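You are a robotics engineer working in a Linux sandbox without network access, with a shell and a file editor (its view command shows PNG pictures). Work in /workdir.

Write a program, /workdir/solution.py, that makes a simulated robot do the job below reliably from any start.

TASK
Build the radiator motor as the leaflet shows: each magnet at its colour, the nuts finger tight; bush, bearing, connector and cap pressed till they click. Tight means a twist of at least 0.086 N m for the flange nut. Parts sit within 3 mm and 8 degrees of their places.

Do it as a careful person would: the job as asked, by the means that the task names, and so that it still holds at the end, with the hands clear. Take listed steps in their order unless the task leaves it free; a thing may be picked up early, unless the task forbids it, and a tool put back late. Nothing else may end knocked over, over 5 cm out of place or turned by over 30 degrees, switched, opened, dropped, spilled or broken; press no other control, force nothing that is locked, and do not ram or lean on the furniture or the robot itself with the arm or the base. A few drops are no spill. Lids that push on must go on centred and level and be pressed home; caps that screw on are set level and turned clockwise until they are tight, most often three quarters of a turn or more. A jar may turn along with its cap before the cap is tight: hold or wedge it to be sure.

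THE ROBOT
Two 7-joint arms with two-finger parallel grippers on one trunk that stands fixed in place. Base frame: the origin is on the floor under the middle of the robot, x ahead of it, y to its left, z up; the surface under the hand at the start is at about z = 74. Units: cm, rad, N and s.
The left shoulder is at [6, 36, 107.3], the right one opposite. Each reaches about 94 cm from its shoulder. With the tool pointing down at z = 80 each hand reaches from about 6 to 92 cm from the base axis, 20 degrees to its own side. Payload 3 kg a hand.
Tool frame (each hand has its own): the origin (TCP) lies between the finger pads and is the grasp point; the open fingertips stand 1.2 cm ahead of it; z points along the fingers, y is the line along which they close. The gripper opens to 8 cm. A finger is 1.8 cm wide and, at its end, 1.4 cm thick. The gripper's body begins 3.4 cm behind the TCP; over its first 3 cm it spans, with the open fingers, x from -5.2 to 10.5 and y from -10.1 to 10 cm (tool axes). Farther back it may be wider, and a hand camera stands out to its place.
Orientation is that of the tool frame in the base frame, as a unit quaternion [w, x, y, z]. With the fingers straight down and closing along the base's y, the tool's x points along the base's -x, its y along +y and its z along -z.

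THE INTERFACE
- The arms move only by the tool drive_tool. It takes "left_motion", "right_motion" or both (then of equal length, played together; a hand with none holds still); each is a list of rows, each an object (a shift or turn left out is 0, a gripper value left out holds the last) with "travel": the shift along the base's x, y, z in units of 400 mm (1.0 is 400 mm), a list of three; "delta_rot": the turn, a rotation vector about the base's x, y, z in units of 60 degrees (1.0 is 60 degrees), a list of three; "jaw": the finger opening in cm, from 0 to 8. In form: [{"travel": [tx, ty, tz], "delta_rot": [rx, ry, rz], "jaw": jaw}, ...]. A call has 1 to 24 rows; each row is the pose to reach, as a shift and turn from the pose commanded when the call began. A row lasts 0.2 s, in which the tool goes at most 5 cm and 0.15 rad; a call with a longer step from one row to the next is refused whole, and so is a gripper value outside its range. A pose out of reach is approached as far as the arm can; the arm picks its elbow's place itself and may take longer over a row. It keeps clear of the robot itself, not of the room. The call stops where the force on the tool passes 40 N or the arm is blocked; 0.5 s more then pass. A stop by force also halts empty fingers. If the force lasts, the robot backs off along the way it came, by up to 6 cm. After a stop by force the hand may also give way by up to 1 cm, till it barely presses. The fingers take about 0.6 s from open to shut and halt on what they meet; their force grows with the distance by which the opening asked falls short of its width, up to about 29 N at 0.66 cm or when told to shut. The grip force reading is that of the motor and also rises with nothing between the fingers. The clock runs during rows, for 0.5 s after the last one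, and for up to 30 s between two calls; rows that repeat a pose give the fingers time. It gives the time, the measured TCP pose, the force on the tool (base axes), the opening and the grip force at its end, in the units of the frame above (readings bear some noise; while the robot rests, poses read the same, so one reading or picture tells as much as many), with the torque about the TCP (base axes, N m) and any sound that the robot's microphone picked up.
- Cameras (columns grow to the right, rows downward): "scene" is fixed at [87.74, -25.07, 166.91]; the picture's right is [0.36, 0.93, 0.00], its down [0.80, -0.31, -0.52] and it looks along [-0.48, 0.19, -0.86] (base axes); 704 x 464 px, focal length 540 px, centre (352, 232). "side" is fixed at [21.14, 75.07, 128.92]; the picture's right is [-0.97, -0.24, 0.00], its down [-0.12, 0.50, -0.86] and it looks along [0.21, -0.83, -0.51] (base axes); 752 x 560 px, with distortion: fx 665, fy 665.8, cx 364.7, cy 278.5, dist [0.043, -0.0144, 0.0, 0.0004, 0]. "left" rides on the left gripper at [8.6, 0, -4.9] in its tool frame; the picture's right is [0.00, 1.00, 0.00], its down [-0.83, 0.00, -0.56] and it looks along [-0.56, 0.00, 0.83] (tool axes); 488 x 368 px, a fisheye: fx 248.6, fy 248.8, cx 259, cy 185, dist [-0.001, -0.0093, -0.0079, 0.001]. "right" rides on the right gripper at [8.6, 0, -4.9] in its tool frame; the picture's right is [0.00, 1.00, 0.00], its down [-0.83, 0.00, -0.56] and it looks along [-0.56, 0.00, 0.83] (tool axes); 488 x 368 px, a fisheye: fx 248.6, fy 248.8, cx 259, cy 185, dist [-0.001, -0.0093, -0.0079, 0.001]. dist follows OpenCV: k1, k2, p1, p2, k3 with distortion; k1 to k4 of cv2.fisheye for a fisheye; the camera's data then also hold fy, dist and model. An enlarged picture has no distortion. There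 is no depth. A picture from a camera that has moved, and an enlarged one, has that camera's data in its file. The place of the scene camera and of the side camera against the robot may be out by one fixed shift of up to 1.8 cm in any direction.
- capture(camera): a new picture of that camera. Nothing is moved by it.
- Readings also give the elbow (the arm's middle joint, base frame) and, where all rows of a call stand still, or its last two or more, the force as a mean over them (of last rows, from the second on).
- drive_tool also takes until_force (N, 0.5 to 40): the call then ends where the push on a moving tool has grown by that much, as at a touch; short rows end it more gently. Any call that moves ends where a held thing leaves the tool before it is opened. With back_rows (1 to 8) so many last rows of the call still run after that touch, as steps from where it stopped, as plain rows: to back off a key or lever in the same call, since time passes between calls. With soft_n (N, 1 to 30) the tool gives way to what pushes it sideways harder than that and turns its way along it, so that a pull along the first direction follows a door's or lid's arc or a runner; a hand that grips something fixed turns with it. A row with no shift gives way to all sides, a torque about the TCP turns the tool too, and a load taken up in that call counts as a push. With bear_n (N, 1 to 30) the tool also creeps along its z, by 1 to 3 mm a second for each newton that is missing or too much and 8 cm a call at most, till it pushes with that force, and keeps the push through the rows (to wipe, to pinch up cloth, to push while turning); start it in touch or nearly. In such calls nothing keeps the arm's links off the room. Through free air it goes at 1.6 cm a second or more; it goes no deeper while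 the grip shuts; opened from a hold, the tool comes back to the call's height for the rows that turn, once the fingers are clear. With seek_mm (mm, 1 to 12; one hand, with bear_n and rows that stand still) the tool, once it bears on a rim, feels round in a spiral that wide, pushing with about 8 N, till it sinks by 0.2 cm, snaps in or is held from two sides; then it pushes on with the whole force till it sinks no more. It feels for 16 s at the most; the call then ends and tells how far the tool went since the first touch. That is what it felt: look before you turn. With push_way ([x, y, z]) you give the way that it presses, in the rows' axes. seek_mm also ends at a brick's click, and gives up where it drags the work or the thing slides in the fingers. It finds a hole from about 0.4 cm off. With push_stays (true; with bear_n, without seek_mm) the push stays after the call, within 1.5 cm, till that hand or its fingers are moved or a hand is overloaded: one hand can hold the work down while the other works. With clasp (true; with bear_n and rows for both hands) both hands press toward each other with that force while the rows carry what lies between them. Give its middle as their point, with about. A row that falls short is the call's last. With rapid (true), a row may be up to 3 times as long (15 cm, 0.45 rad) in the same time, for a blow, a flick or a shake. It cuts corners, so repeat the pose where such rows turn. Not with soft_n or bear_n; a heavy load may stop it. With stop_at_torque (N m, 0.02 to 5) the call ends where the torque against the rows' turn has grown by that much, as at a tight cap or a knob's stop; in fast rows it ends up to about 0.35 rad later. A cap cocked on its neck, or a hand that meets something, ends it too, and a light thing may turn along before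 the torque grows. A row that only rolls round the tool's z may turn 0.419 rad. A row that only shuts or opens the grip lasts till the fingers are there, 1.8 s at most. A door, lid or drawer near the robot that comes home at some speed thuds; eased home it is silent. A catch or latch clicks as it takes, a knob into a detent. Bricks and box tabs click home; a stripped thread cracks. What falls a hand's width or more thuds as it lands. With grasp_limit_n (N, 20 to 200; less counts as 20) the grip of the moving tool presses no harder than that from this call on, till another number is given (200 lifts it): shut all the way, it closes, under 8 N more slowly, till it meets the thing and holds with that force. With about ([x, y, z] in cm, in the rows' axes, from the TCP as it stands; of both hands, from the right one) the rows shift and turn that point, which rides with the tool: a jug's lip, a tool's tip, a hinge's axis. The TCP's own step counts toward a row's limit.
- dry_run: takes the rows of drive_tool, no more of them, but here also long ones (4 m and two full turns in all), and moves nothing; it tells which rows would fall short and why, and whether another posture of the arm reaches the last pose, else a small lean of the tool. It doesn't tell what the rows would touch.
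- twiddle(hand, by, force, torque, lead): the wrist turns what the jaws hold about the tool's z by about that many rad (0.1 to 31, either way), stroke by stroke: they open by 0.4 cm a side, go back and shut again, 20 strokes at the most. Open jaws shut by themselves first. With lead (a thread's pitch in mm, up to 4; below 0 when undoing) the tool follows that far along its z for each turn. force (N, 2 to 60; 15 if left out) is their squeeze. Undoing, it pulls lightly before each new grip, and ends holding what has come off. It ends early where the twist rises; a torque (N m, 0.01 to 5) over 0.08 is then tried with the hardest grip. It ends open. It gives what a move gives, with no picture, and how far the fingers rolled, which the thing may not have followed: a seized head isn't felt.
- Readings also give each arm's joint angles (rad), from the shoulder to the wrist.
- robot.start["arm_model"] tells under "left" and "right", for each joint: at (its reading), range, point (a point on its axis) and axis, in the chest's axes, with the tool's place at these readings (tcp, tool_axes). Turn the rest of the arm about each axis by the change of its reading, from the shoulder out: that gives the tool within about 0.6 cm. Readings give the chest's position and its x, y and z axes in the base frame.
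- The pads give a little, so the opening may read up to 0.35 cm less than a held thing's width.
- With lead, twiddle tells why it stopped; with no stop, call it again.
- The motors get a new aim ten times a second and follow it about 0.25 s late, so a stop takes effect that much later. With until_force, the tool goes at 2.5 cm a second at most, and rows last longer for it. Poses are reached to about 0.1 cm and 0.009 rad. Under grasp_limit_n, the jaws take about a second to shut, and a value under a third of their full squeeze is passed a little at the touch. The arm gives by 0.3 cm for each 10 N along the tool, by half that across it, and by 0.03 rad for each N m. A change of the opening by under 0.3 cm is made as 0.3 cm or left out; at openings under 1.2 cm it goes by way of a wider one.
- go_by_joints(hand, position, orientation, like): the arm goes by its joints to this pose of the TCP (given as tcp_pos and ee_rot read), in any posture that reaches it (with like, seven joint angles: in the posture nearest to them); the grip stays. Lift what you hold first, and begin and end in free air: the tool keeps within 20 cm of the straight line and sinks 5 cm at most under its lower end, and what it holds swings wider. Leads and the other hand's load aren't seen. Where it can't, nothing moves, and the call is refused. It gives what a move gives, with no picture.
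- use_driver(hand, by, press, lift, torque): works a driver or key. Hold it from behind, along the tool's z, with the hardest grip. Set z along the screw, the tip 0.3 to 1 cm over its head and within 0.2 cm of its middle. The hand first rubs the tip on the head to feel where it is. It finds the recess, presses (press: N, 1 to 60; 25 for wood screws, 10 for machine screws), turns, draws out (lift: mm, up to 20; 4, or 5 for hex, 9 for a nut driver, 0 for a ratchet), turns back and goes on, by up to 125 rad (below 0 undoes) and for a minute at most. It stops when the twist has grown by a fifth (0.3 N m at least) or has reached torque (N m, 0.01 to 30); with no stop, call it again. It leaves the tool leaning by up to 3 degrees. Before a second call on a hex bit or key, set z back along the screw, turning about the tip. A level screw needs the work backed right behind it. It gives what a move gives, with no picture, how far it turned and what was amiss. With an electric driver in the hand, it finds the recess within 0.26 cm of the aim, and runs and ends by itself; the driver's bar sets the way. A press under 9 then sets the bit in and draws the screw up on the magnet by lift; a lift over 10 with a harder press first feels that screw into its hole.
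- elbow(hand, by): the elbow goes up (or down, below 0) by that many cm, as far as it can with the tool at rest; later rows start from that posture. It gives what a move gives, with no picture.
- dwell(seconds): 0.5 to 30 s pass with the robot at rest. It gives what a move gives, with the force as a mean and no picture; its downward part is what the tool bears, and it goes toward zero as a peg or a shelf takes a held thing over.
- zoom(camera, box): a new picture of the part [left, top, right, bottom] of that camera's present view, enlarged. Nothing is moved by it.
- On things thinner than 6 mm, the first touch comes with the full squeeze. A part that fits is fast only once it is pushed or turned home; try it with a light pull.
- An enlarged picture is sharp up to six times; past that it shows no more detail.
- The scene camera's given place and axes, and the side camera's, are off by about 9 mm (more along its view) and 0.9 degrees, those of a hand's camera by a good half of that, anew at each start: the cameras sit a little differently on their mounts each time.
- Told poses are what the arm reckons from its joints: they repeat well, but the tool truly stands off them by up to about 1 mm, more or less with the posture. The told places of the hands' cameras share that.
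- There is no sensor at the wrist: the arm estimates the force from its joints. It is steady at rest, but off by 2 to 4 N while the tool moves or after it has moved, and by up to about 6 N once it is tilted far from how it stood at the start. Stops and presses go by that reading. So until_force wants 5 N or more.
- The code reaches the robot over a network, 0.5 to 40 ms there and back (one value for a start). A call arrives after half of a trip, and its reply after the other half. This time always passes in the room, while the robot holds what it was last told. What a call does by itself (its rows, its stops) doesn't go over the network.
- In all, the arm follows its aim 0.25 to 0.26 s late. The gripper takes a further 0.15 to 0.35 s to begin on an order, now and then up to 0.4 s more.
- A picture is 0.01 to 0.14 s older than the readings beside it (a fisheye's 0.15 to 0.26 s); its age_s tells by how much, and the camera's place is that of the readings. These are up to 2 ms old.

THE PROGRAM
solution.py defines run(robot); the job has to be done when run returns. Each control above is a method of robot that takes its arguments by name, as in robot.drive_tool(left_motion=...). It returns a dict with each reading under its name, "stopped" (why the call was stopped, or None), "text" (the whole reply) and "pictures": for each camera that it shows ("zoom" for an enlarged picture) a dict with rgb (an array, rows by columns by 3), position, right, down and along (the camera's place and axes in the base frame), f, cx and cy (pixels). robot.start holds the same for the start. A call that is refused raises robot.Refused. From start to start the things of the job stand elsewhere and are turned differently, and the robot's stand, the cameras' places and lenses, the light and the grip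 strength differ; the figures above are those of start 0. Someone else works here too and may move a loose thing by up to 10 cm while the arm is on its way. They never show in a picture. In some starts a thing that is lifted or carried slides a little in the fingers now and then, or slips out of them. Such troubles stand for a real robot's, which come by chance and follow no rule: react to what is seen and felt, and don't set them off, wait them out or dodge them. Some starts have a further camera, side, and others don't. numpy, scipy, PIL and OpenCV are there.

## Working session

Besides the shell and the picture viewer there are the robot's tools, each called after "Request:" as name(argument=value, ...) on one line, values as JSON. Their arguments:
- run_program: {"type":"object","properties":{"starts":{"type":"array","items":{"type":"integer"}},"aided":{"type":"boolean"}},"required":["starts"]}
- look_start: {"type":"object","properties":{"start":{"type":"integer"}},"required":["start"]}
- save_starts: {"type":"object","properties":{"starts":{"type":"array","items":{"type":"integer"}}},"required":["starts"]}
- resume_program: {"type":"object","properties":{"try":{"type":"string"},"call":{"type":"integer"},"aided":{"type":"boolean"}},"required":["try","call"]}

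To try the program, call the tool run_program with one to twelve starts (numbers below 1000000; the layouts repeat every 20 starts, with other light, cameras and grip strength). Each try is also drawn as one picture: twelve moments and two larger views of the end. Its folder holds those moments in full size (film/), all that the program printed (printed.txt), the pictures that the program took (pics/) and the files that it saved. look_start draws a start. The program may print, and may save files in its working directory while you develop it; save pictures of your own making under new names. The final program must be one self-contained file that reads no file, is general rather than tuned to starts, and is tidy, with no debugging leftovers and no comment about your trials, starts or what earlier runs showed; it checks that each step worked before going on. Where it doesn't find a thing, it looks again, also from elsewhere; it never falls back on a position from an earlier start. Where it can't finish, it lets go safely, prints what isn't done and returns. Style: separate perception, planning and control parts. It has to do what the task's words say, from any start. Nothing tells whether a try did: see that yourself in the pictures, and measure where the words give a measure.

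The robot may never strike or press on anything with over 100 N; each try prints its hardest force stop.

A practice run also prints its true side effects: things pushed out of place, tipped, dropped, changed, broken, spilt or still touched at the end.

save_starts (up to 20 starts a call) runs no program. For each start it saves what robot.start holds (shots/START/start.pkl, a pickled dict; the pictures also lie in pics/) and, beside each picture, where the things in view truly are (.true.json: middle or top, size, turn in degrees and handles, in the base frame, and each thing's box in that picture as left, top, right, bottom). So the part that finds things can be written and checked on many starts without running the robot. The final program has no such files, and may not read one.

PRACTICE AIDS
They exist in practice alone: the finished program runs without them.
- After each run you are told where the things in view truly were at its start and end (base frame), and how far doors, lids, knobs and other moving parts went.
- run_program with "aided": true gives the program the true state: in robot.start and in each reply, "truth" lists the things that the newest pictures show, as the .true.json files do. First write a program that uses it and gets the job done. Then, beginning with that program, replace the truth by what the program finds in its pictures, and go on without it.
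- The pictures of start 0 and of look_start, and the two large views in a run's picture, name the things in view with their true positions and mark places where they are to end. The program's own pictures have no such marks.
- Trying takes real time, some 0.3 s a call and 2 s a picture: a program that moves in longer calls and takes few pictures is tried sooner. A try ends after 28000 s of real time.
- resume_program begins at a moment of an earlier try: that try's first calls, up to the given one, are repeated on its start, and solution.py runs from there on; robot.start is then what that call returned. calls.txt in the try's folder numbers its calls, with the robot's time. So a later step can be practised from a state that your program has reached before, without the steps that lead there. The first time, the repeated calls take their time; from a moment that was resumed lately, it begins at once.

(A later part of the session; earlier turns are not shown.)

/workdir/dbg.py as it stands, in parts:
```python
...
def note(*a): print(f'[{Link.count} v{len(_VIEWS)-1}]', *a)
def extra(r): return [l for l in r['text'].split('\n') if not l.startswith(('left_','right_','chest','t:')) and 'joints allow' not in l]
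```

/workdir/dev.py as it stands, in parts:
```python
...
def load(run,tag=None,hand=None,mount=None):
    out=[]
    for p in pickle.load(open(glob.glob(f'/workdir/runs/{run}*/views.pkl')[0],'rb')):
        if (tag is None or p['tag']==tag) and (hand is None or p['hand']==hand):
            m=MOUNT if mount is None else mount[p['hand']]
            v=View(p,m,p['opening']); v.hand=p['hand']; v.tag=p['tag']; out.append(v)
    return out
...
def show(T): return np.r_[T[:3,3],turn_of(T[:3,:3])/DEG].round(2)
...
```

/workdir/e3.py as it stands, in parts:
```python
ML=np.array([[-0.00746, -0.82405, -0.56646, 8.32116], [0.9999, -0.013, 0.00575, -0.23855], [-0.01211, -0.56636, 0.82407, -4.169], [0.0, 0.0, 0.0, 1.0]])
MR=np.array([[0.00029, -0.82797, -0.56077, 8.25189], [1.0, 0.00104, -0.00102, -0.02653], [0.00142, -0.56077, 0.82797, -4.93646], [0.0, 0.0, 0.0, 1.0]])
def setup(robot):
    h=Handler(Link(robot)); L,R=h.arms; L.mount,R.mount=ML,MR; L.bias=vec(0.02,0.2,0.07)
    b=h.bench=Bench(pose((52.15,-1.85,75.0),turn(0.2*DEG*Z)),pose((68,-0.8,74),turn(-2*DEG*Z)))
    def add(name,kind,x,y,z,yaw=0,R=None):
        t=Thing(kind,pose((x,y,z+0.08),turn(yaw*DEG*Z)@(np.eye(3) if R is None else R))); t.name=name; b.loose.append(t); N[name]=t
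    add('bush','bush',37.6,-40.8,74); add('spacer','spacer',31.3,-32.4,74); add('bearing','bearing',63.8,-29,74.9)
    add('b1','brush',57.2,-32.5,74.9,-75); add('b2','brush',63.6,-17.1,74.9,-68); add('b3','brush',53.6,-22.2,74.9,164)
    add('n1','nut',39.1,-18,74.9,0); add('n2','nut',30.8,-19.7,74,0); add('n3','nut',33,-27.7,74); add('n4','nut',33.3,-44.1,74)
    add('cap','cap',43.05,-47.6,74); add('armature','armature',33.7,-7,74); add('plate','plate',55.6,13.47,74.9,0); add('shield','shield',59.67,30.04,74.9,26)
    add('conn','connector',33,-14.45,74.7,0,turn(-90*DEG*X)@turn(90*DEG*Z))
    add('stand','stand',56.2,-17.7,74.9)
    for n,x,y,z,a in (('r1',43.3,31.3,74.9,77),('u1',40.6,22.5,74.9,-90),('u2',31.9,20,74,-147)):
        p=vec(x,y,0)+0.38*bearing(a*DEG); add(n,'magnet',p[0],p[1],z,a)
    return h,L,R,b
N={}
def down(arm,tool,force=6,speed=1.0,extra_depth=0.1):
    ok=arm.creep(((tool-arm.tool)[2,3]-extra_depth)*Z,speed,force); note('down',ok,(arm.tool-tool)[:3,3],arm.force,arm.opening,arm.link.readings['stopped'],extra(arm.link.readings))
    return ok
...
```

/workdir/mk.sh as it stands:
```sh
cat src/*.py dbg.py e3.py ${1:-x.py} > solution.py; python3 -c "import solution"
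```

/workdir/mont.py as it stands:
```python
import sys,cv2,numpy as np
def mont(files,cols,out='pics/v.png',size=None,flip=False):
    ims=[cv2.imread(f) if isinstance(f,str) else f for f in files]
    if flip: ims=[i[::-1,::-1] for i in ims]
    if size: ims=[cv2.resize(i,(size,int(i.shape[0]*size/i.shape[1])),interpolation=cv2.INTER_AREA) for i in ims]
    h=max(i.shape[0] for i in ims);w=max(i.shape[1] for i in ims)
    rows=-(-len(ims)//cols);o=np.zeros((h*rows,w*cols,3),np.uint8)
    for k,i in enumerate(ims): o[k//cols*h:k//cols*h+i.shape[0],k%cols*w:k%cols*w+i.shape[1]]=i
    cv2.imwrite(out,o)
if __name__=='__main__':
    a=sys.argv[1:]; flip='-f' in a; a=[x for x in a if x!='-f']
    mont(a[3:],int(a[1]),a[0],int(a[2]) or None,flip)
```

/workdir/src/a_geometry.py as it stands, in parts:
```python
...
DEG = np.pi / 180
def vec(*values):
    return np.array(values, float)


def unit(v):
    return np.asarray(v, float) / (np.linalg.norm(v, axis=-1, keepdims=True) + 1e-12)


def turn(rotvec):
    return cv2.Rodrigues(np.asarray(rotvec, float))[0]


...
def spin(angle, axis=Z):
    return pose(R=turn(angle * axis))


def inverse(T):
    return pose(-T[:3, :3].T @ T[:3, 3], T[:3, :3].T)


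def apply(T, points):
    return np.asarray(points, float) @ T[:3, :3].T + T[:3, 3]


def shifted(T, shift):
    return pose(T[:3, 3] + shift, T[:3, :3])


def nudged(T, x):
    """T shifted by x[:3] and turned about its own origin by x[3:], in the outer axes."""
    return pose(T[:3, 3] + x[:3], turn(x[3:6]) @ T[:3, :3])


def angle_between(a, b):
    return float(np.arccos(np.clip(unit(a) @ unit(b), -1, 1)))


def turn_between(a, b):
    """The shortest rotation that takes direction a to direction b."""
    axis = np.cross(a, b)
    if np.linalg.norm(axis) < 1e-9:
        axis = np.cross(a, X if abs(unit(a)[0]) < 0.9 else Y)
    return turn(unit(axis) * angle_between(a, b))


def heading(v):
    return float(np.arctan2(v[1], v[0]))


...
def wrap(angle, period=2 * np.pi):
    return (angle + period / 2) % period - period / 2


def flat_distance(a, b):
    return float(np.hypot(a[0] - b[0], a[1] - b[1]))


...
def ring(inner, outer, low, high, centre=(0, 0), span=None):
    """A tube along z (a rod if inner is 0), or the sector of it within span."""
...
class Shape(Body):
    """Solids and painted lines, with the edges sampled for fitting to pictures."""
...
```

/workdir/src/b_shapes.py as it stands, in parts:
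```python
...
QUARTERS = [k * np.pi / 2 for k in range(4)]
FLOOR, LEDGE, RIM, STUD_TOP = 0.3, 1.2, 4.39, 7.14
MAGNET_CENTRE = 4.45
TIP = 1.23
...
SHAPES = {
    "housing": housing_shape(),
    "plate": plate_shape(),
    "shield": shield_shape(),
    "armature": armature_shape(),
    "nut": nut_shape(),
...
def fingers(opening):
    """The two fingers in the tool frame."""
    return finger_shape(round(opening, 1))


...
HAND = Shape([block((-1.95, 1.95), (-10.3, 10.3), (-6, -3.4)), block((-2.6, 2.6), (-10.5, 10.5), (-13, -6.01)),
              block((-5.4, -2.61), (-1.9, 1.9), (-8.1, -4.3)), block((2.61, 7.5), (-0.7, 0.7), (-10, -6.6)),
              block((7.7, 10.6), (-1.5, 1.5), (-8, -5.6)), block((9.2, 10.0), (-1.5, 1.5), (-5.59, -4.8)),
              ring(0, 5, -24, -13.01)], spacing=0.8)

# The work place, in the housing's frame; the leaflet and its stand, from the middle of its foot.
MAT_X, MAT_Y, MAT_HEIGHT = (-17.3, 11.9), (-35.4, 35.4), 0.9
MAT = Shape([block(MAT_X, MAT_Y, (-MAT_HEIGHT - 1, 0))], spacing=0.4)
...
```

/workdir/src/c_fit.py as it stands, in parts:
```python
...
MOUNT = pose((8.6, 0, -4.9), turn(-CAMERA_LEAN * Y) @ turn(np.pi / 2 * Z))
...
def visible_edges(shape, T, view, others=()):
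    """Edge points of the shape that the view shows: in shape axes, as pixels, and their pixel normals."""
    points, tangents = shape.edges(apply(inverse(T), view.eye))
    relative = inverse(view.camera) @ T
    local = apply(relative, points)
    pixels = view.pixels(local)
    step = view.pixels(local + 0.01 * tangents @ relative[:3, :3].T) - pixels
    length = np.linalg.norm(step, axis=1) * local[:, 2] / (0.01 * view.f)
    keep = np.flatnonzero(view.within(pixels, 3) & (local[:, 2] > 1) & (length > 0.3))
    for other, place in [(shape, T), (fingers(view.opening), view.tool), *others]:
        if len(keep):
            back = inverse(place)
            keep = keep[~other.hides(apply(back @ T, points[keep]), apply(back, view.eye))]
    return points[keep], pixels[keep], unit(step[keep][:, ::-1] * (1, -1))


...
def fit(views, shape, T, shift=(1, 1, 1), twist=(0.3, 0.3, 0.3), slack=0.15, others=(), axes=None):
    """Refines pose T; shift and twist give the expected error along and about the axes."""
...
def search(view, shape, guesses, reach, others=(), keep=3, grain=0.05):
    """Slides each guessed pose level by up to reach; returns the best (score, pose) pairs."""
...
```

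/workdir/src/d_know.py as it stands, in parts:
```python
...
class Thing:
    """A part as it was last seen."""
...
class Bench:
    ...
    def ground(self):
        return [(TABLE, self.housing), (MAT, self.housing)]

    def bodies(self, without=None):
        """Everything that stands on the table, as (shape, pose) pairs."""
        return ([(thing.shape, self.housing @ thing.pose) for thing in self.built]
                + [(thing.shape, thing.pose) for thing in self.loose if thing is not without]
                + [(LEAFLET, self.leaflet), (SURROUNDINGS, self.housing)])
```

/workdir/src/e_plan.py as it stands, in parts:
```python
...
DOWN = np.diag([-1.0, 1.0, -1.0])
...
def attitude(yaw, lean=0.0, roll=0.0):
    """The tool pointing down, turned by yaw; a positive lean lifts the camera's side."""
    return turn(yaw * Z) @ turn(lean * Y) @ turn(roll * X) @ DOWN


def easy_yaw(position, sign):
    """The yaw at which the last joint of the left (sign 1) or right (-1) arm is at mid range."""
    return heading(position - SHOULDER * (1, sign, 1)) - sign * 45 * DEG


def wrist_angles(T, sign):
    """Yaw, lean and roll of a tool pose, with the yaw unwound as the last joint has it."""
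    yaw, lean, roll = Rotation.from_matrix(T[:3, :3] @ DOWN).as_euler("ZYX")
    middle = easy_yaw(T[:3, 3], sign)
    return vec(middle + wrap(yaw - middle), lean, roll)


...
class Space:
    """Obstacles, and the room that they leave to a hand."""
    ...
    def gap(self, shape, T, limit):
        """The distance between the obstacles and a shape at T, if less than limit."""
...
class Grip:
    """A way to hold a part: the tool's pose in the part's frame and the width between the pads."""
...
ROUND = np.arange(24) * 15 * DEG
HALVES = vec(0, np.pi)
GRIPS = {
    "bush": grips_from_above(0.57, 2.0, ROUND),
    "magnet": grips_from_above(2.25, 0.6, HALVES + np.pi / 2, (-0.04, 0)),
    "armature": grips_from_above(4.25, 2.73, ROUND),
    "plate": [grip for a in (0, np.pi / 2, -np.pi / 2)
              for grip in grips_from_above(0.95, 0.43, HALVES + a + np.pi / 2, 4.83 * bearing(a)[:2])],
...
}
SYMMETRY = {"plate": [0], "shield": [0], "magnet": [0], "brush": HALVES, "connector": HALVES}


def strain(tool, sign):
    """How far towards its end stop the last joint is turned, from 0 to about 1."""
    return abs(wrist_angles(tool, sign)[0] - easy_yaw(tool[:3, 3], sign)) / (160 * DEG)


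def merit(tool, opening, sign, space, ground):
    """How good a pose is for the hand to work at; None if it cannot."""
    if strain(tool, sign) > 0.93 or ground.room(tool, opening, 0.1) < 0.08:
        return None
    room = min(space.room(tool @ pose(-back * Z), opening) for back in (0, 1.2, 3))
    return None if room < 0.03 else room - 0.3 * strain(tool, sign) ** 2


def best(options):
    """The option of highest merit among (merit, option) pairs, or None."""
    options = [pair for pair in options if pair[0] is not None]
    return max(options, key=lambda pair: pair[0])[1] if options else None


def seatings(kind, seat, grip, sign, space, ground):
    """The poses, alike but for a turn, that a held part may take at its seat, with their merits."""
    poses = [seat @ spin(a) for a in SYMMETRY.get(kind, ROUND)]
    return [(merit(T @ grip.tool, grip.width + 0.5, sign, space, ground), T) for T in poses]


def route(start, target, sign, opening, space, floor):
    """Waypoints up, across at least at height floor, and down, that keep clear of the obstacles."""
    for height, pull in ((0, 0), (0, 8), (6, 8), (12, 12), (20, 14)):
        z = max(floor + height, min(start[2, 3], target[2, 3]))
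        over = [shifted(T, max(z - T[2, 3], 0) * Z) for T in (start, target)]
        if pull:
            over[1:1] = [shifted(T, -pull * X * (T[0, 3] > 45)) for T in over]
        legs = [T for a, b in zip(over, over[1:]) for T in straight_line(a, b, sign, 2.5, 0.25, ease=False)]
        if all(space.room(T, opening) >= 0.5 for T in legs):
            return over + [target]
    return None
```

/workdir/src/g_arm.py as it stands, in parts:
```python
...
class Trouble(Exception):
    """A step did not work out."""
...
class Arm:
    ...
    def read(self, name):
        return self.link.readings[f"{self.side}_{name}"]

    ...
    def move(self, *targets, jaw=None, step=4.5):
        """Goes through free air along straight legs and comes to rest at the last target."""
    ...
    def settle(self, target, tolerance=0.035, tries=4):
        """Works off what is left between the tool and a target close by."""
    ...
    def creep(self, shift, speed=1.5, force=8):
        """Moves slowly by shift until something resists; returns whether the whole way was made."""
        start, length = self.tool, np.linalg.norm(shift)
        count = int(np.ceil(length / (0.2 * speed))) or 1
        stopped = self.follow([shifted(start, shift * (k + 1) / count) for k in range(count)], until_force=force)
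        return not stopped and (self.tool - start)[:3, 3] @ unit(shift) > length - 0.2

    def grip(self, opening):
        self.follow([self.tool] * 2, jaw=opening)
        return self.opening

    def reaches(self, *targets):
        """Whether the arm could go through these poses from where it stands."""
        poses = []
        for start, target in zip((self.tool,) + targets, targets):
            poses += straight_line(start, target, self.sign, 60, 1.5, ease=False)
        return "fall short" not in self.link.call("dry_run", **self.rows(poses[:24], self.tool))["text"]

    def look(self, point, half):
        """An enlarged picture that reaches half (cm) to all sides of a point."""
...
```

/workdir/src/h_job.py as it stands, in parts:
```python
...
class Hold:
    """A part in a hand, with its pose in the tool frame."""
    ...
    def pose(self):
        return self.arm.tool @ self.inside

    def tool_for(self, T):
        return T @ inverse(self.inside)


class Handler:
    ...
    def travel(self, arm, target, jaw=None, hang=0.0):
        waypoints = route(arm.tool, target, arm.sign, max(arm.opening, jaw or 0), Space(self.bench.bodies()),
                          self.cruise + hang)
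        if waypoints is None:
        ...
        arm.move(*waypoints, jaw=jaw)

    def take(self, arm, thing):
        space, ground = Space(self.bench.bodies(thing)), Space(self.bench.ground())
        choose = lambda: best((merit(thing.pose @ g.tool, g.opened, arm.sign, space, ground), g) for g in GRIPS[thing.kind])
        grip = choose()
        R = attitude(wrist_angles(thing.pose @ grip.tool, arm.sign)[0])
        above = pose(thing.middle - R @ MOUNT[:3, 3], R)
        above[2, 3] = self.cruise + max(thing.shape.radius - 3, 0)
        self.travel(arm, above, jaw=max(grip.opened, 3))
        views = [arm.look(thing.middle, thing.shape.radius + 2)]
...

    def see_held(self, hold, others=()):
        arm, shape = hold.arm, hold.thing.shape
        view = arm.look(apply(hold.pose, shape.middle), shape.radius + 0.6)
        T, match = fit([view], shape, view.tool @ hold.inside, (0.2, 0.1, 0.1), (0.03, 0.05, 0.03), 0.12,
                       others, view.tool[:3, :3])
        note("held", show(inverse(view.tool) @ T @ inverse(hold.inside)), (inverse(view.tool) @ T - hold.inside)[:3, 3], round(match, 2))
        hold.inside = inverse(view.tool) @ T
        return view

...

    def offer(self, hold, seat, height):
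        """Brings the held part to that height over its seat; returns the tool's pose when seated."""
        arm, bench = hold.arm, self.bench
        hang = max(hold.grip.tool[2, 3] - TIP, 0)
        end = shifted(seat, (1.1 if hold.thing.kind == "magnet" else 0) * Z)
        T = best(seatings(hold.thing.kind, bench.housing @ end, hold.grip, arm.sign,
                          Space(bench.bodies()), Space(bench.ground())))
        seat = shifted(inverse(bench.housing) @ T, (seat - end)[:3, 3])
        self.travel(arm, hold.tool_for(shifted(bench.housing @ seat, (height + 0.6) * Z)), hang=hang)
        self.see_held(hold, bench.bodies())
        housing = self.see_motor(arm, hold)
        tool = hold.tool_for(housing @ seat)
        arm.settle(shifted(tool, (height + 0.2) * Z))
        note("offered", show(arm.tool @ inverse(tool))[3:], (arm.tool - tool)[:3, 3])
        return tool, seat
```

View /workdir/pics/v.png

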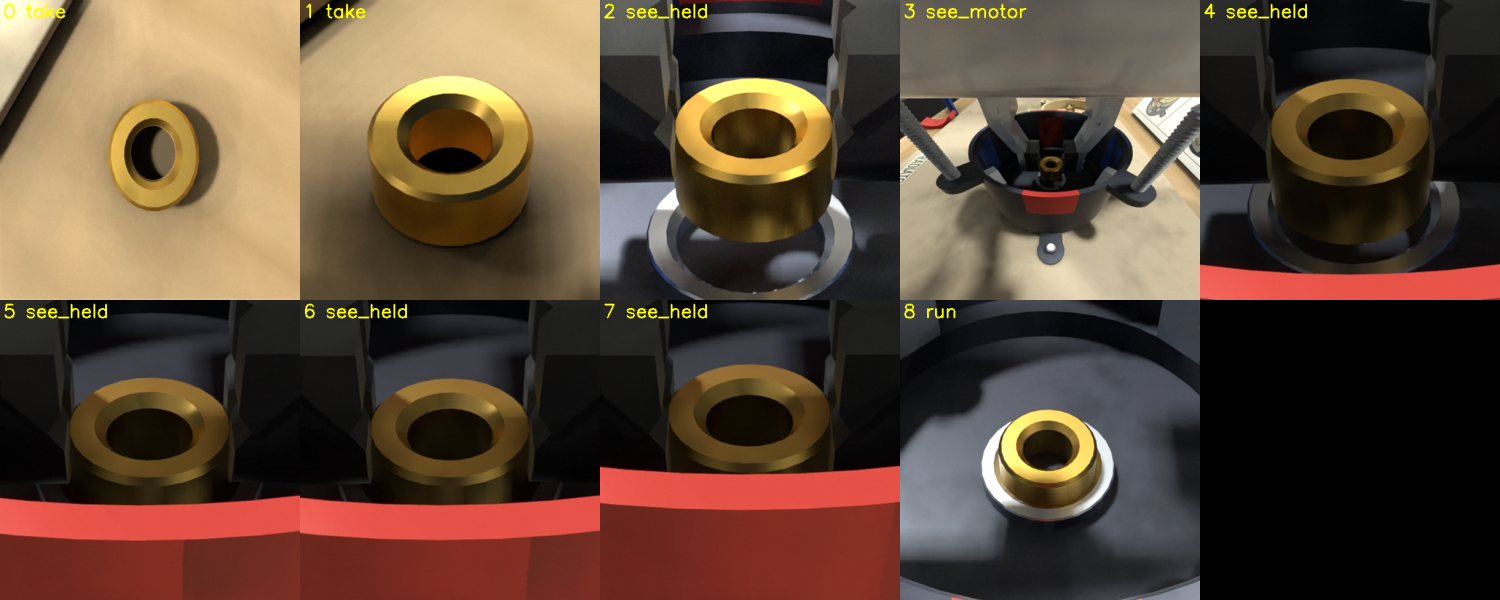

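```bash
cd /workdir && python3 - <<'E'
s=open('src/b_shapes.py').read()
s=s.replace("FLOOR, LEDGE, RIM, STUD_TOP = 0.3,","FLOOR, LEDGE, RIM, STUD_TOP = 0.36,")
open('src/b_shapes.py','w').write(s)
s=open('src/c_fit.py').read()
s=s.replace("(fingers(view.opening), view.tool), *others]","(fingers(view.opening), view.tool), (PALM, view.tool), *others]")
open('src/c_fit.py','w').write(s)
s=open('src/b_shapes.py').read()
s=s.replace("\n# The work place","PALM = HAND.solids[0]\n\n# The work place")
open('src/b_shapes.py','w').write(s)
s=open('src/h_job.py').read()
s=s.replace("(0.2, 0.1, 0.1), (0.03, 0.05, 0.03), 0.12,","(0.2, 0.1, 0.003), (0.03, 0.05, 0.03), 0.12,")
open('src/h_job.py','w').write(s)
E
cat >> e3.py <<'E'
def check(h,arm,kind,seat,up=5,tw=(.05,.05,.05)):
    b=h.bench
    arm.move(shifted(arm.tool,up*Z)); v=arm.look(apply(b.housing@seat,SHAPES[kind].middle),SHAPES[kind].radius+1.5)
    T,m=fit([v],SHAPES[kind],b.housing@seat,(.2,.2,.2),tw,0.2,b.bodies()); note('CHECK',kind,show(inverse(b.housing@seat)@T),round(m,2))
    b.built.append(Thing(kind,seat))
def mseat(a): return spin(a*DEG)@pose((MAGNET_CENTRE,0,LEDGE))
E
cat > x.py <<'E'
def run(robot):
    h,L,R,b=setup(robot); b.loose.remove(N['bush']); b.built.append(Thing('bush',pose(FLOOR*Z)))
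    h.travel(R,pose((42,-40,100),attitude(0)))
    for n,a in (('r1',90),('u1',0),('u2',180)):
        hold=h.take(L,N[n])
        tool,seat=h.offer(hold,mseat(a),3.19)
        down(L,shifted(tool,1.15*Z),speed=2,extra_depth=0); L.grip(1.4); note(L.opening,extra(L.link.readings)); check(h,L,'magnet',seat)
    h.travel(L,pose((42,40,100),attitude(0)))
    hold=h.take(R,N['armature']); R.move(shifted(R.tool,3*Z)); note(R.force)
    tool,seat=h.offer(hold,pose(FLOOR*Z),2.7)
    down(R,tool,speed=1.5); R.grip(3.6); check(h,R,'armature',seat,tw=(.05,.05,0))
    h.travel(R,pose((42,-40,100),attitude(0)))
    hold=h.take(L,N['plate'])
    tool,seat=h.offer(hold,pose(RIM*Z),2.75)
    down(L,tool); h.see_held(hold,b.bodies())
E
sh mk.sh
```

```text
(no output)
```

Request:
resume_program(try="010_start0", call=51)

```text
start 0: the program crashed; ended at 107 s after 30 calls; force stops 0; side effects: fm magnet1 is still touched; picture: runs/011_start0/film.png
truly, at the start (base frame, cm): red field magnet middle [43.3, 31.3, 76.3], turned 77.0 degrees; blue field magnet middle [40.6, 22.5, 76.3], turned -90.0 degrees; red field magnet middle [32.8, 13.8, 74.7], turned 10.0 degrees; blue field magnet middle [31.9, 20.0, 75.4], turned -147.0 degrees; rewound armature middle [33.7, -7.0, 77.5], turned -2.0 degrees; brush plate middle [54.5, 13.5, 75.7], turned -90.0 degrees; carbon brush middle [57.2, -32.5, 75.4], turned -75.0 degrees; carbon brush middle [34.4, -0.4, 75.1], turned 177.0 degrees; carbon brush middle [63.6, -17.1, 75.4], turned -68.0 degrees; carbon brush middle [53.6, -22.2, 75.4], turned 164.0 degrees; nylon spacer middle [31.3, -32.4, 74.3], turned -118.0 degrees; motor end shield middle [59.5, 30.0, 75.7], turned -64.0 degrees; bronze bush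 middle [37.6, -40.8, 74.5], turned 112.0 degrees; shaft bearing middle [63.8, -29.0, 75.3], turned 56.0 degrees; flange nut middle [39.1, -18.0, 75.3], turned -90.0 degrees; flange nut middle [30.8, -19.7, 74.4], turned 4.0 degrees
truly, at the end (base frame, cm): red field magnet middle [52.1, 2.1, 77.5], turned 90.0 degrees; blue field magnet middle [40.6, 22.5, 76.4], turned -91.0 degrees; red field magnet middle [32.8, 13.8, 74.6], turned 10.0 degrees; blue field magnet middle [31.9, 20.0, 75.4], turned -147.0 degrees; rewound armature middle [33.7, -7.0, 77.5], turned -2.0 degrees; brush plate middle [54.5, 13.5, 75.7], turned -90.0 degrees; carbon brush middle [57.2, -32.5, 75.4], turned -75.0 degrees; carbon brush middle [34.4, -0.4, 75.1], turned 178.0 degrees; carbon brush middle [63.6, -17.1, 75.4], turned -68.0 degrees; carbon brush middle [53.6, -22.2, 75.4], turned 164.0 degrees; nylon spacer middle [31.3, -32.4, 74.3], turned -118.0 degrees; motor end shield middle [59.5, 30.1, 75.7], turned -64.0 degrees; bronze bush middle [52.1, -2.0, 75.8], turned 164.0 degrees; shaft bearing middle [63.8, -29.0, 75.3], turned 56.0 degrees; flange nut middle [39.1, -18.0, 75.3], turned -90.0 degrees; flange nut middle [30.8, -19.7, 74.4], turned 4.0 degrees
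[5 v0] top [43.51 31.83 75.02 -0.28  0.03 76.51] 0.9
[7 v1] two [43.41 31.82 75.03  0.31 -0.03 76.47] 0.63
[9 v1] at grasp True [ 0.   -0.01  0.05] [ 0.  -0.3  0.8]
[10 v1] shut 0.55 29.2 [ 0.  -0.3  0.8]
[12 v2] held [ 0.02  0.    0.    0.06 -0.83  0.35] [-0.03  0.    0.  ] 0.72
[13 v3] motor [52.12 -1.81 74.96  0.24 -0.13 -0.24] 0.65 [-0. -0. -0.]
[17 v3] offered [ 0.24 -0.13  0.16] [ 0.01 -0.03  3.39]
[18 v3] down True [-0.02 -0.05  0.03] [-1.3  0.5  0.8] 0.55 None []
[19 v3] 1.44 []
[21 v4] CHECK magnet [-0.01 -0.08 -0.12 -0.33  0.04 -0.9 ] 0.85
[23 v5] top [ 40.74  22.29  75.03   0.28  -0.25 -90.24] 0.82
[25 v6] two [ 40.73  22.25  74.93   0.12  -0.46 -90.43] 0.65
[29 v6] at grasp True [-0.01 -0.02 -0.02] [-0.9  1.   0.1]
[30 v6] shut 0.56 28.6 [-1.1  0.5  0.4]
Traceback (most recent call last):
  File "solution.py", line 1104, in run
    tool,seat=h.offer(hold,mseat(a),3.19)
              ~~~~~~~^^^^^^^^^^^^^^^^^^^^
  File "solution.py", line 1036, in offer
    seat = shifted(inverse(bench.housing) @ T, (seat - end)[:3, 3])
                   ~~~~~~~~~~~~~~~~~~~~~~~^~~
ValueError: matmul: Input operand 1 does not have enough dimensions (has 0, gufunc core with signature (n?,k),(k,m?)->(n?,m?) requires 1)
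```

```bash
cd /workdir && python3 - <<'E'
s=open('src/b_shapes.py').read()
s=s.replace("0.36, 1.2, 4.39","0.36, 1.13, 4.39")
open('src/b_shapes.py','w').write(s)
s=open('src/e_plan.py').read()
i=s.index("SYMMETRY = {"); j=s.index("def route(")
s=s[:i]+'''SYMMETRY = {"plate": [0], "shield": [0], "magnet": [0], "brush": HALVES, "connector": HALVES}
REVERSIBLE = ("bush", "spacer", "bearing", "magnet")
LET_GO = {"magnet": 1.15}  # how far over its seat a part leaves the fingers


def pinches(thing):
    """Other ways to hold a part, in its frame: the closing axis, the width and the points that the pads may touch."""
    low, high = thing.shape.points.min(0), thing.shape.points.max(0)
    steps = np.linspace(0.1, 0.9, 7)
    if thing.kind in ("brush", "connector"):
        for k, axis in enumerate((X, Y, Z)):
            shares = np.array([np.insert(pair, k, 0.5) for pair in itertools.product(steps, steps)])
            yield axis, (high - low)[k], low + shares * (high - low)
    elif thing.kind == "magnet":
        yield Y, 5.48, vec(-0.62, 0, 0) + np.linspace(0.6, 2.28, 13)[:, None] * Z
        yield Z, 2.88, vec(0, 0, 1.44) + (steps - 0.5)[:, None] * Y
    elif thing.kind in ("bush", "spacer", "bearing", "nut", "cap"):
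        across = np.cross(Z, thing.pose[2, :3])
        line = np.linspace(0.05, 0.95, 9)[:, None] * high[2] * Z
        for axis in [unit(across)] if np.linalg.norm(across) > 0.2 else map(bearing, ROUND[:12:2]):
            yield axis, 2 * high[0], line


def strain(tool, sign):
    """How far towards its end stop the last joint is turned, from 0 to about 1."""
    return abs(wrist_angles(tool, sign)[0] - easy_yaw(tool[:3, 3], sign)) / (160 * DEG)


def ranked(options):
    """The options that have a merit, best first, from tuples that begin with it."""
    return sorted((option for option in options if option[0] is not None), key=lambda option: -option[0])


def depth_below(R, points):
    """How far points reach below their origin when turned by R."""
    return -(points @ R[2]).min()


class Planner:
    """Chooses grips and places for one arm, with the bench as it stands but for one thing."""

    def __init__(self, bench, thing, sign):
        self.bench, self.thing, self.sign = bench, thing, sign
        self.space, self.ground = Space(bench.bodies(thing)), Space(bench.ground())

    def merit(self, tool, opening):
        """How good a pose is for the hand to work at; None if it cannot."""
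        if strain(tool, self.sign) > 0.93 or self.ground.room(tool, opening, 0.1) < 0.07:
            return None
        room = 0.6
        for back in (0, 1.2, 3.5):
            room = self.space.room(tool @ pose(-back * Z), opening, room)
            if room < 0.03:
                return None
        return room - 0.3 * strain(tool, self.sign) ** 2

    def seatings(self, seats, grip):
        """(merit, pose in the housing's frame) for the ways in which the part may take one of the seats."""
        kind = self.thing.kind
        poses = [seat @ spin(a) for seat in seats for a in SYMMETRY.get(kind, ROUND)]
        lift = pose(LET_GO.get(kind, 0) * Z)
        return ranked((self.merit(self.bench.housing @ T @ lift @ grip.tool, grip.width + 0.5), T) for T in poses)

    def direct_grips(self, seats):
        """(merit, grip) for the grips that both take the part as it lies and bring it to a seat."""
        options, seatings = [], None
        for grip in GRIPS[self.thing.kind]:
            merit = self.merit(self.thing.pose @ grip.tool, grip.opened)
            if merit is not None:
                if seatings is None or self.thing.kind in SYMMETRY:
                    seatings = self.seatings(seats, grip)
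                if seatings:
                    options.append((merit + 0.5 * seatings[0][0], grip))
        return ranked(options)

    def tipping_grips(self):
        """(merit, grip, lean and TCP height at letting go) for standing the part up, or at least moving it."""
        thing = self.thing
        floor = apply(thing.pose, thing.shape.points)[:, 2].min()
        floor = min(self.bench.level(thing.middle), floor + 0.1)
        options = []
        for (axis, width, touch), side in itertools.product(pinches(thing), (1, -1)):
            closing, touch = side * thing.pose[:3, :3] @ axis, apply(thing.pose, touch)
            if abs(closing[2]) > 0.37:
                continue
            tips = fingers(width + 0.8).points
            leans = [(lean, R, max(depth_below(R, tips) + 0.13, depth_below(R, HAND.points) + 0.55))
                     for lean in np.arange(-40, 61, 4) * DEG for R in [attitude(0, lean)]]
            for lean, offset, rise in itertools.product(np.arange(-32, 49, 8) * DEG, (-0.6, -0.3, 0, 0.3, 0.6), (0, 0.3)):
                level = attitude(heading(closing) - np.pi / 2)
                R = turn(lean * closing) @ turn_between(level[:, 1], closing) @ level
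                lowest = floor + max(depth_below(R, tips) + 0.13, depth_below(R, HAND.points) + 0.55)
                tcp = touch.mean(0) + offset * R[:, 0] - 0.3 * R[:, 2]
                tool = pose(tcp + R[:, 2] * (max(lowest - tcp[2], 0) + rise) / R[2, 2], R)
                on_pad = apply(inverse(tool), touch)
                cover = np.mean((np.abs(on_pad[:, 0]) < 0.85) & (on_pad[:, 2] < TIP - 0.05) & (on_pad[:, 2] > -0.5))
                if cover > 0.2:
                    merit, *release = self.release(inverse(tool) @ thing.pose, leans)
                    if merit is not None:
                        options.append((merit + 2 * min(cover, 0.6) - 0.3 * lean ** 2,
                                        Grip(inverse(thing.pose) @ tool, width), *release))
        for grip in GRIPS[thing.kind]:
            options.append((1.0, grip, 0.0, grip.tool[2, 3] + 0.05))
        checked = []
        for merit, grip, *release in ranked(options):
            room = self.merit(thing.pose @ grip.tool, grip.opened)
            if room is not None:
                checked.append((merit + room, grip, *release))
                if len(checked) == 40:
                    break
        return ranked(checked)

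    def release(self, inside, leans):
        """(merit, lean, TCP height) for letting go of the part so that it comes to rest as upright as can be."""
        points, options = apply(inside, self.thing.shape.points), []
        for lean, R, lowest in leans:
            tilt = angle_between(R @ inside[:3, 2], Z)
            if self.thing.kind in REVERSIBLE:
                tilt = min(tilt, np.pi - tilt)
            quarters = round(tilt / (np.pi / 2))
            left = abs(tilt - quarters * np.pi / 2) / (13 * DEG if self.thing.kind == "magnet" else 24 * DEG)
            if left < 1:
                resting = depth_below(R, points) + 0.05
                drop = max(lowest - resting, 0)
                options.append((-10 * quarters - left ** 2 - (drop / 0.5) ** 2 - 0.3 * lean ** 2, lean, resting + drop))
        return (ranked(options) or [(None,)])[0]

    def free_spots(self):
        """Places on the mat on this arm's side, roomiest first."""
        housing = self.bench.housing
        post = Shape([ring(0, 0.3, 0.1, 4)], spacing=0.5)
        spots = [apply(housing, (x, self.sign * y, 0)) for x in np.arange(-13, 5, 2.0) for y in np.arange(4, 32, 2.0)]
        return ranked((self.space.gap(post, pose(spot), 6.5) - 0.03 * flat_distance(spot, self.thing.middle), spot)
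                      for spot in spots)

    def set_downs(self, grip, lean, height):
        """Tool poses at which to let go of the part on the mat, good ones first."""
        yaw = wrist_angles(self.thing.pose @ grip.tool, self.sign)[0]
        middle = apply(inverse(grip.tool), self.thing.shape.middle)
        for _, spot in self.free_spots()[:40:3]:
            options = []
            for angle in ROUND[::2]:
                R = attitude(yaw + angle, lean)
                tool = pose(spot - (R @ middle) * (1, 1, 0) + height * Z, R)
                merit = self.merit(tool, grip.opened + 0.6)
                if merit is not None and self.space.gap(self.thing.shape, tool @ inverse(grip.tool), 1) >= 1:
                    options.append((merit + 0.15 * R[0, 2], tool))
            yield from (tool for _, tool in ranked(options)[:4])


'''+s[j:]
open('src/e_plan.py','w').write(s)

s=open('src/h_job.py').read()
i=s.index("    def take(self"); j=s.index("    def see_held")
s=s[:i]+'''    def inspect(self, arm, thing):
        R = attitude(0)
        above = pose(thing.middle - R @ MOUNT[:3, 3], R)
        above[2, 3] = self.cruise + max(thing.shape.radius - 3, 0)
        self.travel(arm, above, jaw=5)
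        views = [arm.look(thing.middle, thing.shape.radius + 2)]
        guess = search(views[0], thing.shape, [nudged(thing.pose,vec(0,0,0,0,0,a*DEG)) for a in (-6, 0, 6)], 1.5, keep=1)[0][1]
        thing.pose, thing.match = fit(views, thing.shape, guess, (1, 1, 0.1), (0.05, 0.05, 0.3))
        note("top", show(thing.pose), round(thing.match, 2))
        return views

    def take(self, arm, thing, grip, views):
        self.travel(arm, thing.pose @ grip.tool @ pose(-3.5 * Z), jaw=max(grip.opened, min(2 * thing.shape.radius, 4)))
        views.append(arm.look(thing.middle, thing.shape.radius + 0.7))
        thing.pose, thing.match = fit(views, thing.shape, thing.pose, (1, 1, 0.3), (0.05, 0.05, 0.3))
        note("two", show(thing.pose), round(thing.match, 2))
        if thing.tilt < 3 * DEG:
            thing.pose = pose(thing.pose[:3, 3], turn_between(thing.pose[:3, 2], Z) @ thing.pose[:3, :3])
        tool = thing.pose @ grip.tool
        clear = min(TIP - apply(inverse(grip.tool), thing.shape.points)[:, 2].min() + 0.4, 3)
        arm.move(tool @ pose(-clear * Z), jaw=grip.opened)
        arm.settle(tool @ pose(-clear * Z), 0.06, 2)
        ok = arm.creep((tool - arm.tool)[:3, 3], 2.5)
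        arm.settle(tool, 0.05, 2)
        note("at grasp", ok, (inverse(tool) @ arm.tool)[:3, 3], arm.force, wrist_angles(tool, arm.sign) / DEG)
        hold = Hold(arm, thing, grip)
        hold.inside = inverse(arm.tool) @ thing.pose
        arm.grip(0)
        note("shut", arm.opening, arm.read("grasp_force"), arm.force)
        self.bench.loose.remove(thing)
        return hold

    def fetch(self, arm, thing, seats):
        for _ in range(3):
            views = self.inspect(arm, thing)
            planner = Planner(self.bench, thing, arm.sign)
            for _, grip in planner.direct_grips(seats)[:4]:
                if arm.reaches(thing.pose @ grip.tool):
                    return self.take(arm, thing, grip, views)
            self.stand_up(arm, thing, planner, views)
        raise Trouble("no grip")

    def stand_up(self, arm, thing, planner, views):
        for merit, grip, lean, height in planner.tipping_grips()[:12]:
            if not arm.reaches(thing.pose @ grip.tool):
                continue
            for tool in itertools.islice(planner.set_downs(grip, lean, height), 8):
                if arm.reaches(thing.pose @ grip.tool, tool):
                    note("stand up", merit, lean / DEG, height, tool[:3, 3], wrist_angles(tool, arm.sign) / DEG)
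                    hold = self.take(arm, thing, grip, views)
                    self.travel(arm, shifted(tool, 1.0 * Z), hang=1)
                    self.see_held(hold)
                    arm.creep((tool - arm.tool)[:3, 3], 1.5, 6)
                    T = hold.pose
                    arm.grip(grip.opened + 0.6)
                    arm.move(arm.tool @ pose(-3.5 * Z))
                    arm.look(T[:3, 3], 4)
                    if T[2, 2] < -0.5 and thing.kind in REVERSIBLE:
                        T = T @ pose(2 * thing.shape.middle[2] * Z, turn(np.pi * X))
                    thing.pose = pose((T[0, 3], T[1, 3], self.bench.level(T[:3, 3])), turn_between(T[:3, 2], Z) @ T[:3, :3])
                    self.bench.loose.append(thing)
                    return
        raise Trouble("no way to stand it up")

'''+s[j:]
i=s.index("        end = shifted(seat"); j=s.index("        self.travel(arm, hold.tool_for(")
s=s[:i]+'''        seat = Planner(bench, hold.thing, arm.sign).seatings(seats, hold.grip)[0][1]
'''+s[j:]
s=s.replace("def offer(self, hold, seat, height)","def offer(self, hold, seats, height)")
open('src/h_job.py','w').write(s)
s=open('e3.py').read()
s=s.replace("    add('stand'","""    add('r2','magnet',0,0,0); R0=turn(10*DEG*Z)@turn(-90*DEG*Y)@turn(90*DEG*X)@turn(90*DEG*Y)
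    add('b4','brush',0,0,0); N['b4'].pose=pose((34.4,-0.4,75.15),turn(177*DEG*Z)@turn(38*DEG*Y))@pose((0,0,-.55))
    add('stand'""")
open('e3.py','w').write(s)
E
cat > t2.py <<'E'
from dev import *
exec(open('e3.py').read().split('def setup')[0])
V=load('006_start0',mount={'left':ML,'right':MR}); v=V[7]
S=SHAPES['magnet']; res=[]
for s in (1,-1):
    G=[pose((32.8,13.8,74.65),turn(a*DEG*Z)@turn(s*90*DEG*Y))@pose(-S.middle) for a in range(0,180,6)]
    sc,T=search(v,S,G,1.5,keep=1)[0]; T,m=fit([v,V[4]],S,T,(1,1,.1),(.2,.2,.2)); print(s,sc,m,T.round(3).tolist())
S=SHAPES['brush']
for s in (1,-1):
    T=pose((34.4,-0.4,75.15),turn(177*DEG*Z)@turn(s*38*DEG*Y))@pose((0,0,-.55))
    sc,T=search(v,S,[T],1.5,keep=1)[0]; T,m=fit([v],S,T,(1,1,.1),(.1,.1,.2)); print(s,sc,m,T.round(3).tolist())
E
python3 t2.py
```

```text
1 0.41408246755599976 0.6022942082059756 [[-0.115, -0.97, -0.216, 33.318], [0.026, -0.22, 0.975, 12.439], [-0.993, 0.106, 0.05, 74.216], [0.0, 0.0, 0.0, 1.0]]
-1 0.40418919920921326 0.6893353767385698 [[-0.021, -0.981, 0.195, 32.507], [-0.316, -0.179, -0.932, 15.034], [0.948, -0.081, -0.306, 75.374], [0.0, 0.0, 0.0, 1.0]]
1 0.4425942003726959 0.6607066004590203 [[-0.817, -0.071, -0.572, 34.825], [0.059, -0.998, 0.039, -0.442], [-0.573, -0.002, 0.819, 74.709], [0.0, 0.0, 0.0, 1.0]]
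-1 0.26227113604545593 0.44252499479240964 [[-0.73, -0.239, 0.64, 34.203], [0.213, -0.97, -0.119, -0.35], [0.649, 0.049, 0.759, 74.745], [0.0, 0.0, 0.0, 1.0]]
```

```bash
cd /workdir && python3 - <<'E'
s=open('e3.py').read()
s=s.replace("R0=turn(10*DEG*Z)@turn(-90*DEG*Y)@turn(90*DEG*X)@turn(90*DEG*Y)","T=np.array([[-0.115, -0.97, -0.216, 33.318], [0.026, -0.22, 0.975, 12.439], [-0.993, 0.106, 0.0, 74.316], [0.0, 0.0, 0.0, 1.0]]); N['r2'].pose=pose(T[:3,3],Rotation.from_matrix(T[:3,:3]).as_matrix())")
open('e3.py','w').write(s)
E
cat > x.py <<'E'
def run(robot):
    h,L,R,b=setup(robot); b.loose.remove(N['bush']); b.built.append(Thing('bush',pose(FLOOR*Z)))
    b.loose.remove(N['r1']); b.built.append(Thing('magnet',mseat(90)))
    for n,a in (('u1',0),('u2',180),('r2',-90)):
        hold=h.fetch(L,N[n],[mseat(a)])
        tool,seat=h.offer(hold,[mseat(a)],3.19)
        down(L,shifted(tool,1.2*Z),speed=2,extra_depth=0); L.grip(1.4); note(L.opening,extra(L.link.readings)); check(h,L,'magnet',seat)
    h.travel(L,pose((42,40,100),attitude(0)))
    hold=h.fetch(R,N['armature'],[pose(FLOOR*Z)]); R.move(shifted(R.tool,3*Z)); note(R.force)
    tool,seat=h.offer(hold,[pose(FLOOR*Z)],2.7)
    down(R,tool,speed=1.5); R.grip(3.6); check(h,R,'armature',seat,tw=(.05,.05,0))
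    h.travel(R,pose((42,-40,100),attitude(0)))
    hold=h.fetch(L,N['plate'],[pose(RIM*Z)])
    tool,seat=h.offer(hold,[pose(RIM*Z)],2.75)
    down(L,tool); h.see_held(hold,b.bodies())
E
sh mk.sh; cat > t2.py <<'E'
from solution import *
import solution,time
class H: pass
solution.Handler=lambda l: type('h',(),dict(arms=[H(),H()]))()
solution.Link=lambda r:None
h,L,R,b=setup(None)
for n,seat,sg in (('u1',mseat(0),1),('u1',mseat(180),1),('u2',mseat(180),1),('r2',mseat(-90),1),('b2',pose((2.47,0,4.68)),-1),('b4',pose((2.47,0,4.68)),-1),('conn',pose((-6.25,0,4.7)),-1),('plate',pose(RIM*Z),1),('armature',pose(FLOOR*Z),-1),('bearing',pose(6.3*Z),-1)):
    t=time.time(); p=Planner(b,N[n],sg); d=p.direct_grips([seat]); print(n,[(round(m,2),wrist_angles(N[n].pose@g.tool,sg)/DEG) for m,g in d[:3]],round(time.time()-t,2))
    if not d:
        o=p.tipping_grips()
        for m,g,l,hh in o[:3]: print('   ',round(m,2),wrist_angles(N[n].pose@g.tool,sg)/DEG,round(g.width,2),round(l/DEG),round(hh,2),time.time()-t)
        if o: print([ (T[:3,3],wrist_angles(T,sg)/DEG) for T in itertools.islice(p.set_downs(*o[0][1:]),2)],time.time()-t)
E
python3 t2.py; grep -n "zoom" runs/011_start0/calls.txt | sed -n 18,26p | cut -c1-100
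```

```text
u1 [(np.float64(0.52), array([-180.,    0.,    0.]))] 0.02
u1 [(np.float64(0.62), array([0., 0., 0.]))] 0.01
u2 [(np.float64(0.67), array([-57.,   0.,   0.]))] 0.01
r2 [] 0.0
    -9.03 [-167.52    0.     -1.45] 2.88 0 1.52 0.11924099922180176
    -9.06 [12.48  0.    1.45] 2.88 0 1.52 0.11949372291564941
[(array([39.24, 11.48, 76.52]), array([-77.52,   0.  ,   0.  ])), (array([38.91, 11.49, 76.52]), array([-107.52,    0.  ,    0.  ]))] 0.19572877883911133
b2 [] 0.01
    1.78 [22.  0.  0.] 2.02 0 1.43 0.41428208351135254
    1.78 [22.  0.  0.] 2.02 0 1.43 0.4144904613494873
    1.78 [22.  0.  0.] 2.02 0 1.43 0.4146230220794678
[(array([ 48.88, -30.33,  76.43]), array([52.,  0.,  0.])), (array([ 49.16, -30.45,  76.43]), array([82.,  0.,  0.]))] 0.471574068069458
b4 [] 0.0
conn [] 0.0
plate [(np.float64(0.89), array([-90.,   0.,   0.])), (np.float64(0.81), array([-0.,  0.,  0.])), (np.float64(0.69), array([-180.,    0.,    0.]))] 0.03
armature [(np.float64(0.9), array([90.,  0.,  0.])), (np.float64(0.9), array([105.,   0.,   0.])), (np.float64(0.9), array([75.,  0.,  0.]))] 0.14
bearing [(np.float64(0.9), array([45.,  0.,  0.])), (np.float64(0.9), array([60.,  0.,  0.])), (np.float64(0.89), array([30.,  0.,  0.]))] 0.12
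56:56 78.1 s zoom
58:58 80.6 s zoom
63:63 88.8 s zoom
64:64 88.8 s zoom
72:72 96.5 s zoom
74:74 99.3 s zoom
76:76 101.8 s zoom/workdir/solution.py:817: UserWarning: Gimbal lock detected. Setting third angle to zero since it is not possible to uniquely determine all angles.
  if strain(tool, self.sign) > 0.93 or self.ground.room(tool, opening, 0.1) < 0.07:
```

```bash
cd /workdir && python3 - <<'E'
s=open('src/e_plan.py').read()
s=s.replace('''    yaw, lean, roll = Rotation.from_matrix(T[:3, :3] @ DOWN).as_euler("ZYX")
    middle = easy_yaw(T[:3, 3], sign)
    return vec(middle + wrap(yaw - middle), lean, roll)
''','''    R, middle = T[:3, :3] @ DOWN, easy_yaw(T[:3, 3], sign)
    return vec(middle + wrap(heading(R[:, 0]) - middle), np.arctan2(-R[2, 0], np.hypot(*R[:2, 0])),
               np.arctan2(R[2, 1], R[2, 2]))
''')
open('src/e_plan.py','w').write(s)
s=open('t2.py').read()
s=s.replace("for n,seat,sg in (","b.loose.remove(N['armature'])\nN['r3']=Thing('magnet',pose((44,12,75.26),turn(90*DEG*Y)));N['r4']=Thing('magnet',pose((44,12,76.03),turn(-90*DEG*Y)));N['b5']=Thing('brush',pose((44,-12,75.44),turn(90*DEG*X)));N['b6']=Thing('brush',pose((44,-12,76.1),turn(180*DEG*X)));N['n5']=Thing('nut',pose((44,-12,75.78),turn(98*DEG*X)))\nfor n,seat,sg in (('r3',mseat(0),1),('r4',mseat(0),1),('b5',pose((2.47,0,4.68)),-1),('b6',pose((2.47,0,4.68)),-1),('n5',pose((2.47,0,4.68)),-1),")
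s=s.replace("('u1',mseat(0),1),('u1',mseat(180),1),('u2',mseat(180),1),","").replace(",('plate',pose(RIM*Z),1),('armature',pose(FLOOR*Z),-1),('bearing',pose(6.3*Z),-1)","")
s=s.replace("o[:3]","o[:2]").replace("[(round(m,2),","[(round(float(m),2),")
open('t2.py','w').write(s)
E
sh mk.sh; python3 t2.py; cat runs/011_start0/calls.txt | sed -n 62,73p | cut -c1-100
```

```text
r3 [] 0.01
    0.74 [ -0. -32.   0.] 5.48 52 2.23 0.45830273628234863
    0.64 [ -0. -24.   0.] 5.48 56 2.72 0.4585728645324707
[(array([40.19,  7.58, 77.23]), array([-150.,   52.,    0.])), (array([40.05,  8.11, 77.23]), array([-180.,   52.,    0.]))] 0.536313533782959
r4 [] 0.0
    -0.45 [ -0. -24.   0.] 5.48 56 2.62 0.30736351013183594
    -1.77 [ -0. -24.   0.] 5.48 56 2.62 0.3075594902038574
[(array([40.25,  8.11, 77.62]), array([-180.,   56.,    0.])), (array([41.55,  8.86, 77.62]), array([60., 56.,  0.]))] 0.374387264251709
b5 [] 0.01
    0.42 [ 90. -24.   0.] 2.02 48 1.69 0.2657325267791748
    0.34 [ 90. -32.   0.] 2.02 44 1.64 0.26593565940856934
[(array([ 42.4 , -25.4 ,  76.69]), array([150.,  48.,   0.])), (array([ 43.23, -24.92,  76.69]), array([90., 48.,  0.]))] 0.34267425537109375
b6 [] 0.0
    -9.36 [ -0. -24.   0.] 0.88 48 1.95 0.3364884853363037
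    -9.37 [ -0. -24.   0.] 0.88 48 1.69 0.33670926094055176
[(array([40.42, -9.45, 76.95]), array([150.,  48.,   0.])), (array([ 42.48, -25.45,  76.95]), array([150.,  48.,   0.]))] 0.4203145503997803
n5 [] 0.01
    0.33 [ 90. -32.   0.] 1.56 48 1.69 0.19622302055358887
    0.25 [ 90. -32.   0.] 1.56 44 1.64 0.19643545150756836
[(array([ 42.43, -25.42,  76.69]), array([150.,  48.,   0.])), (array([ 43.23, -24.95,  76.69]), array([90., 48.,  0.]))] 0.27338361740112305
r2 [] 0.0
    -9.03 [-167.52   -0.     -1.45] 2.88 0 1.52 0.10598397254943848
    -9.06 [12.48  0.    1.45] 2.88 0 1.52 0.10615015029907227
[(array([39.24, 11.48, 76.52]), array([-77.52,  -0.  ,   0.  ])), (array([38.91, 11.49, 76.52]), array([-107.52,   -0.  ,    0.  ]))] 0.17799115180969238
b2 [] 0.0
    1.78 [22. -0.  0.] 2.02 0 1.43 0.38301801681518555
    1.78 [22. -0.  0.] 2.02 0 1.43 0.3832101821899414
[(array([ 48.88, -30.33,  76.43]), array([52., -0.,  0.])), (array([ 49.16, -30.45,  76.43]), array([82., -0.,  0.]))] 0.43309903144836426
b4 [(0.79, array([177.,  38.,   0.])), (0.74, array([ -3., -38.,   0.]))] 0.02
conn [] 0.0
    -8.28 [-0.  0.  0.] 2.55 0 1.43 0.30125927925109863
    -8.28 [-0.  0.  0.] 2.55 0 1.73 0.3014347553253174
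[(array([39.18, -9.6 , 76.43]), array([90., -0.,  0.])), (array([39.33, -9.64, 76.43]), array([60., -0.,  0.]))] 0.3586752414703369
62 88.8 s drive_tool
63 88.8 s zoom
64 88.8 s zoom
65 89.7 s drive_tool
66 90.4 s drive_tool
67 91.1 s drive_tool
68 91.9 s drive_tool
69 93.6 s drive_tool
70 94.9 s drive_tool
71 96.5 s drive_tool
72 96.5 s zoom
73 99.3 s drive_tool
```

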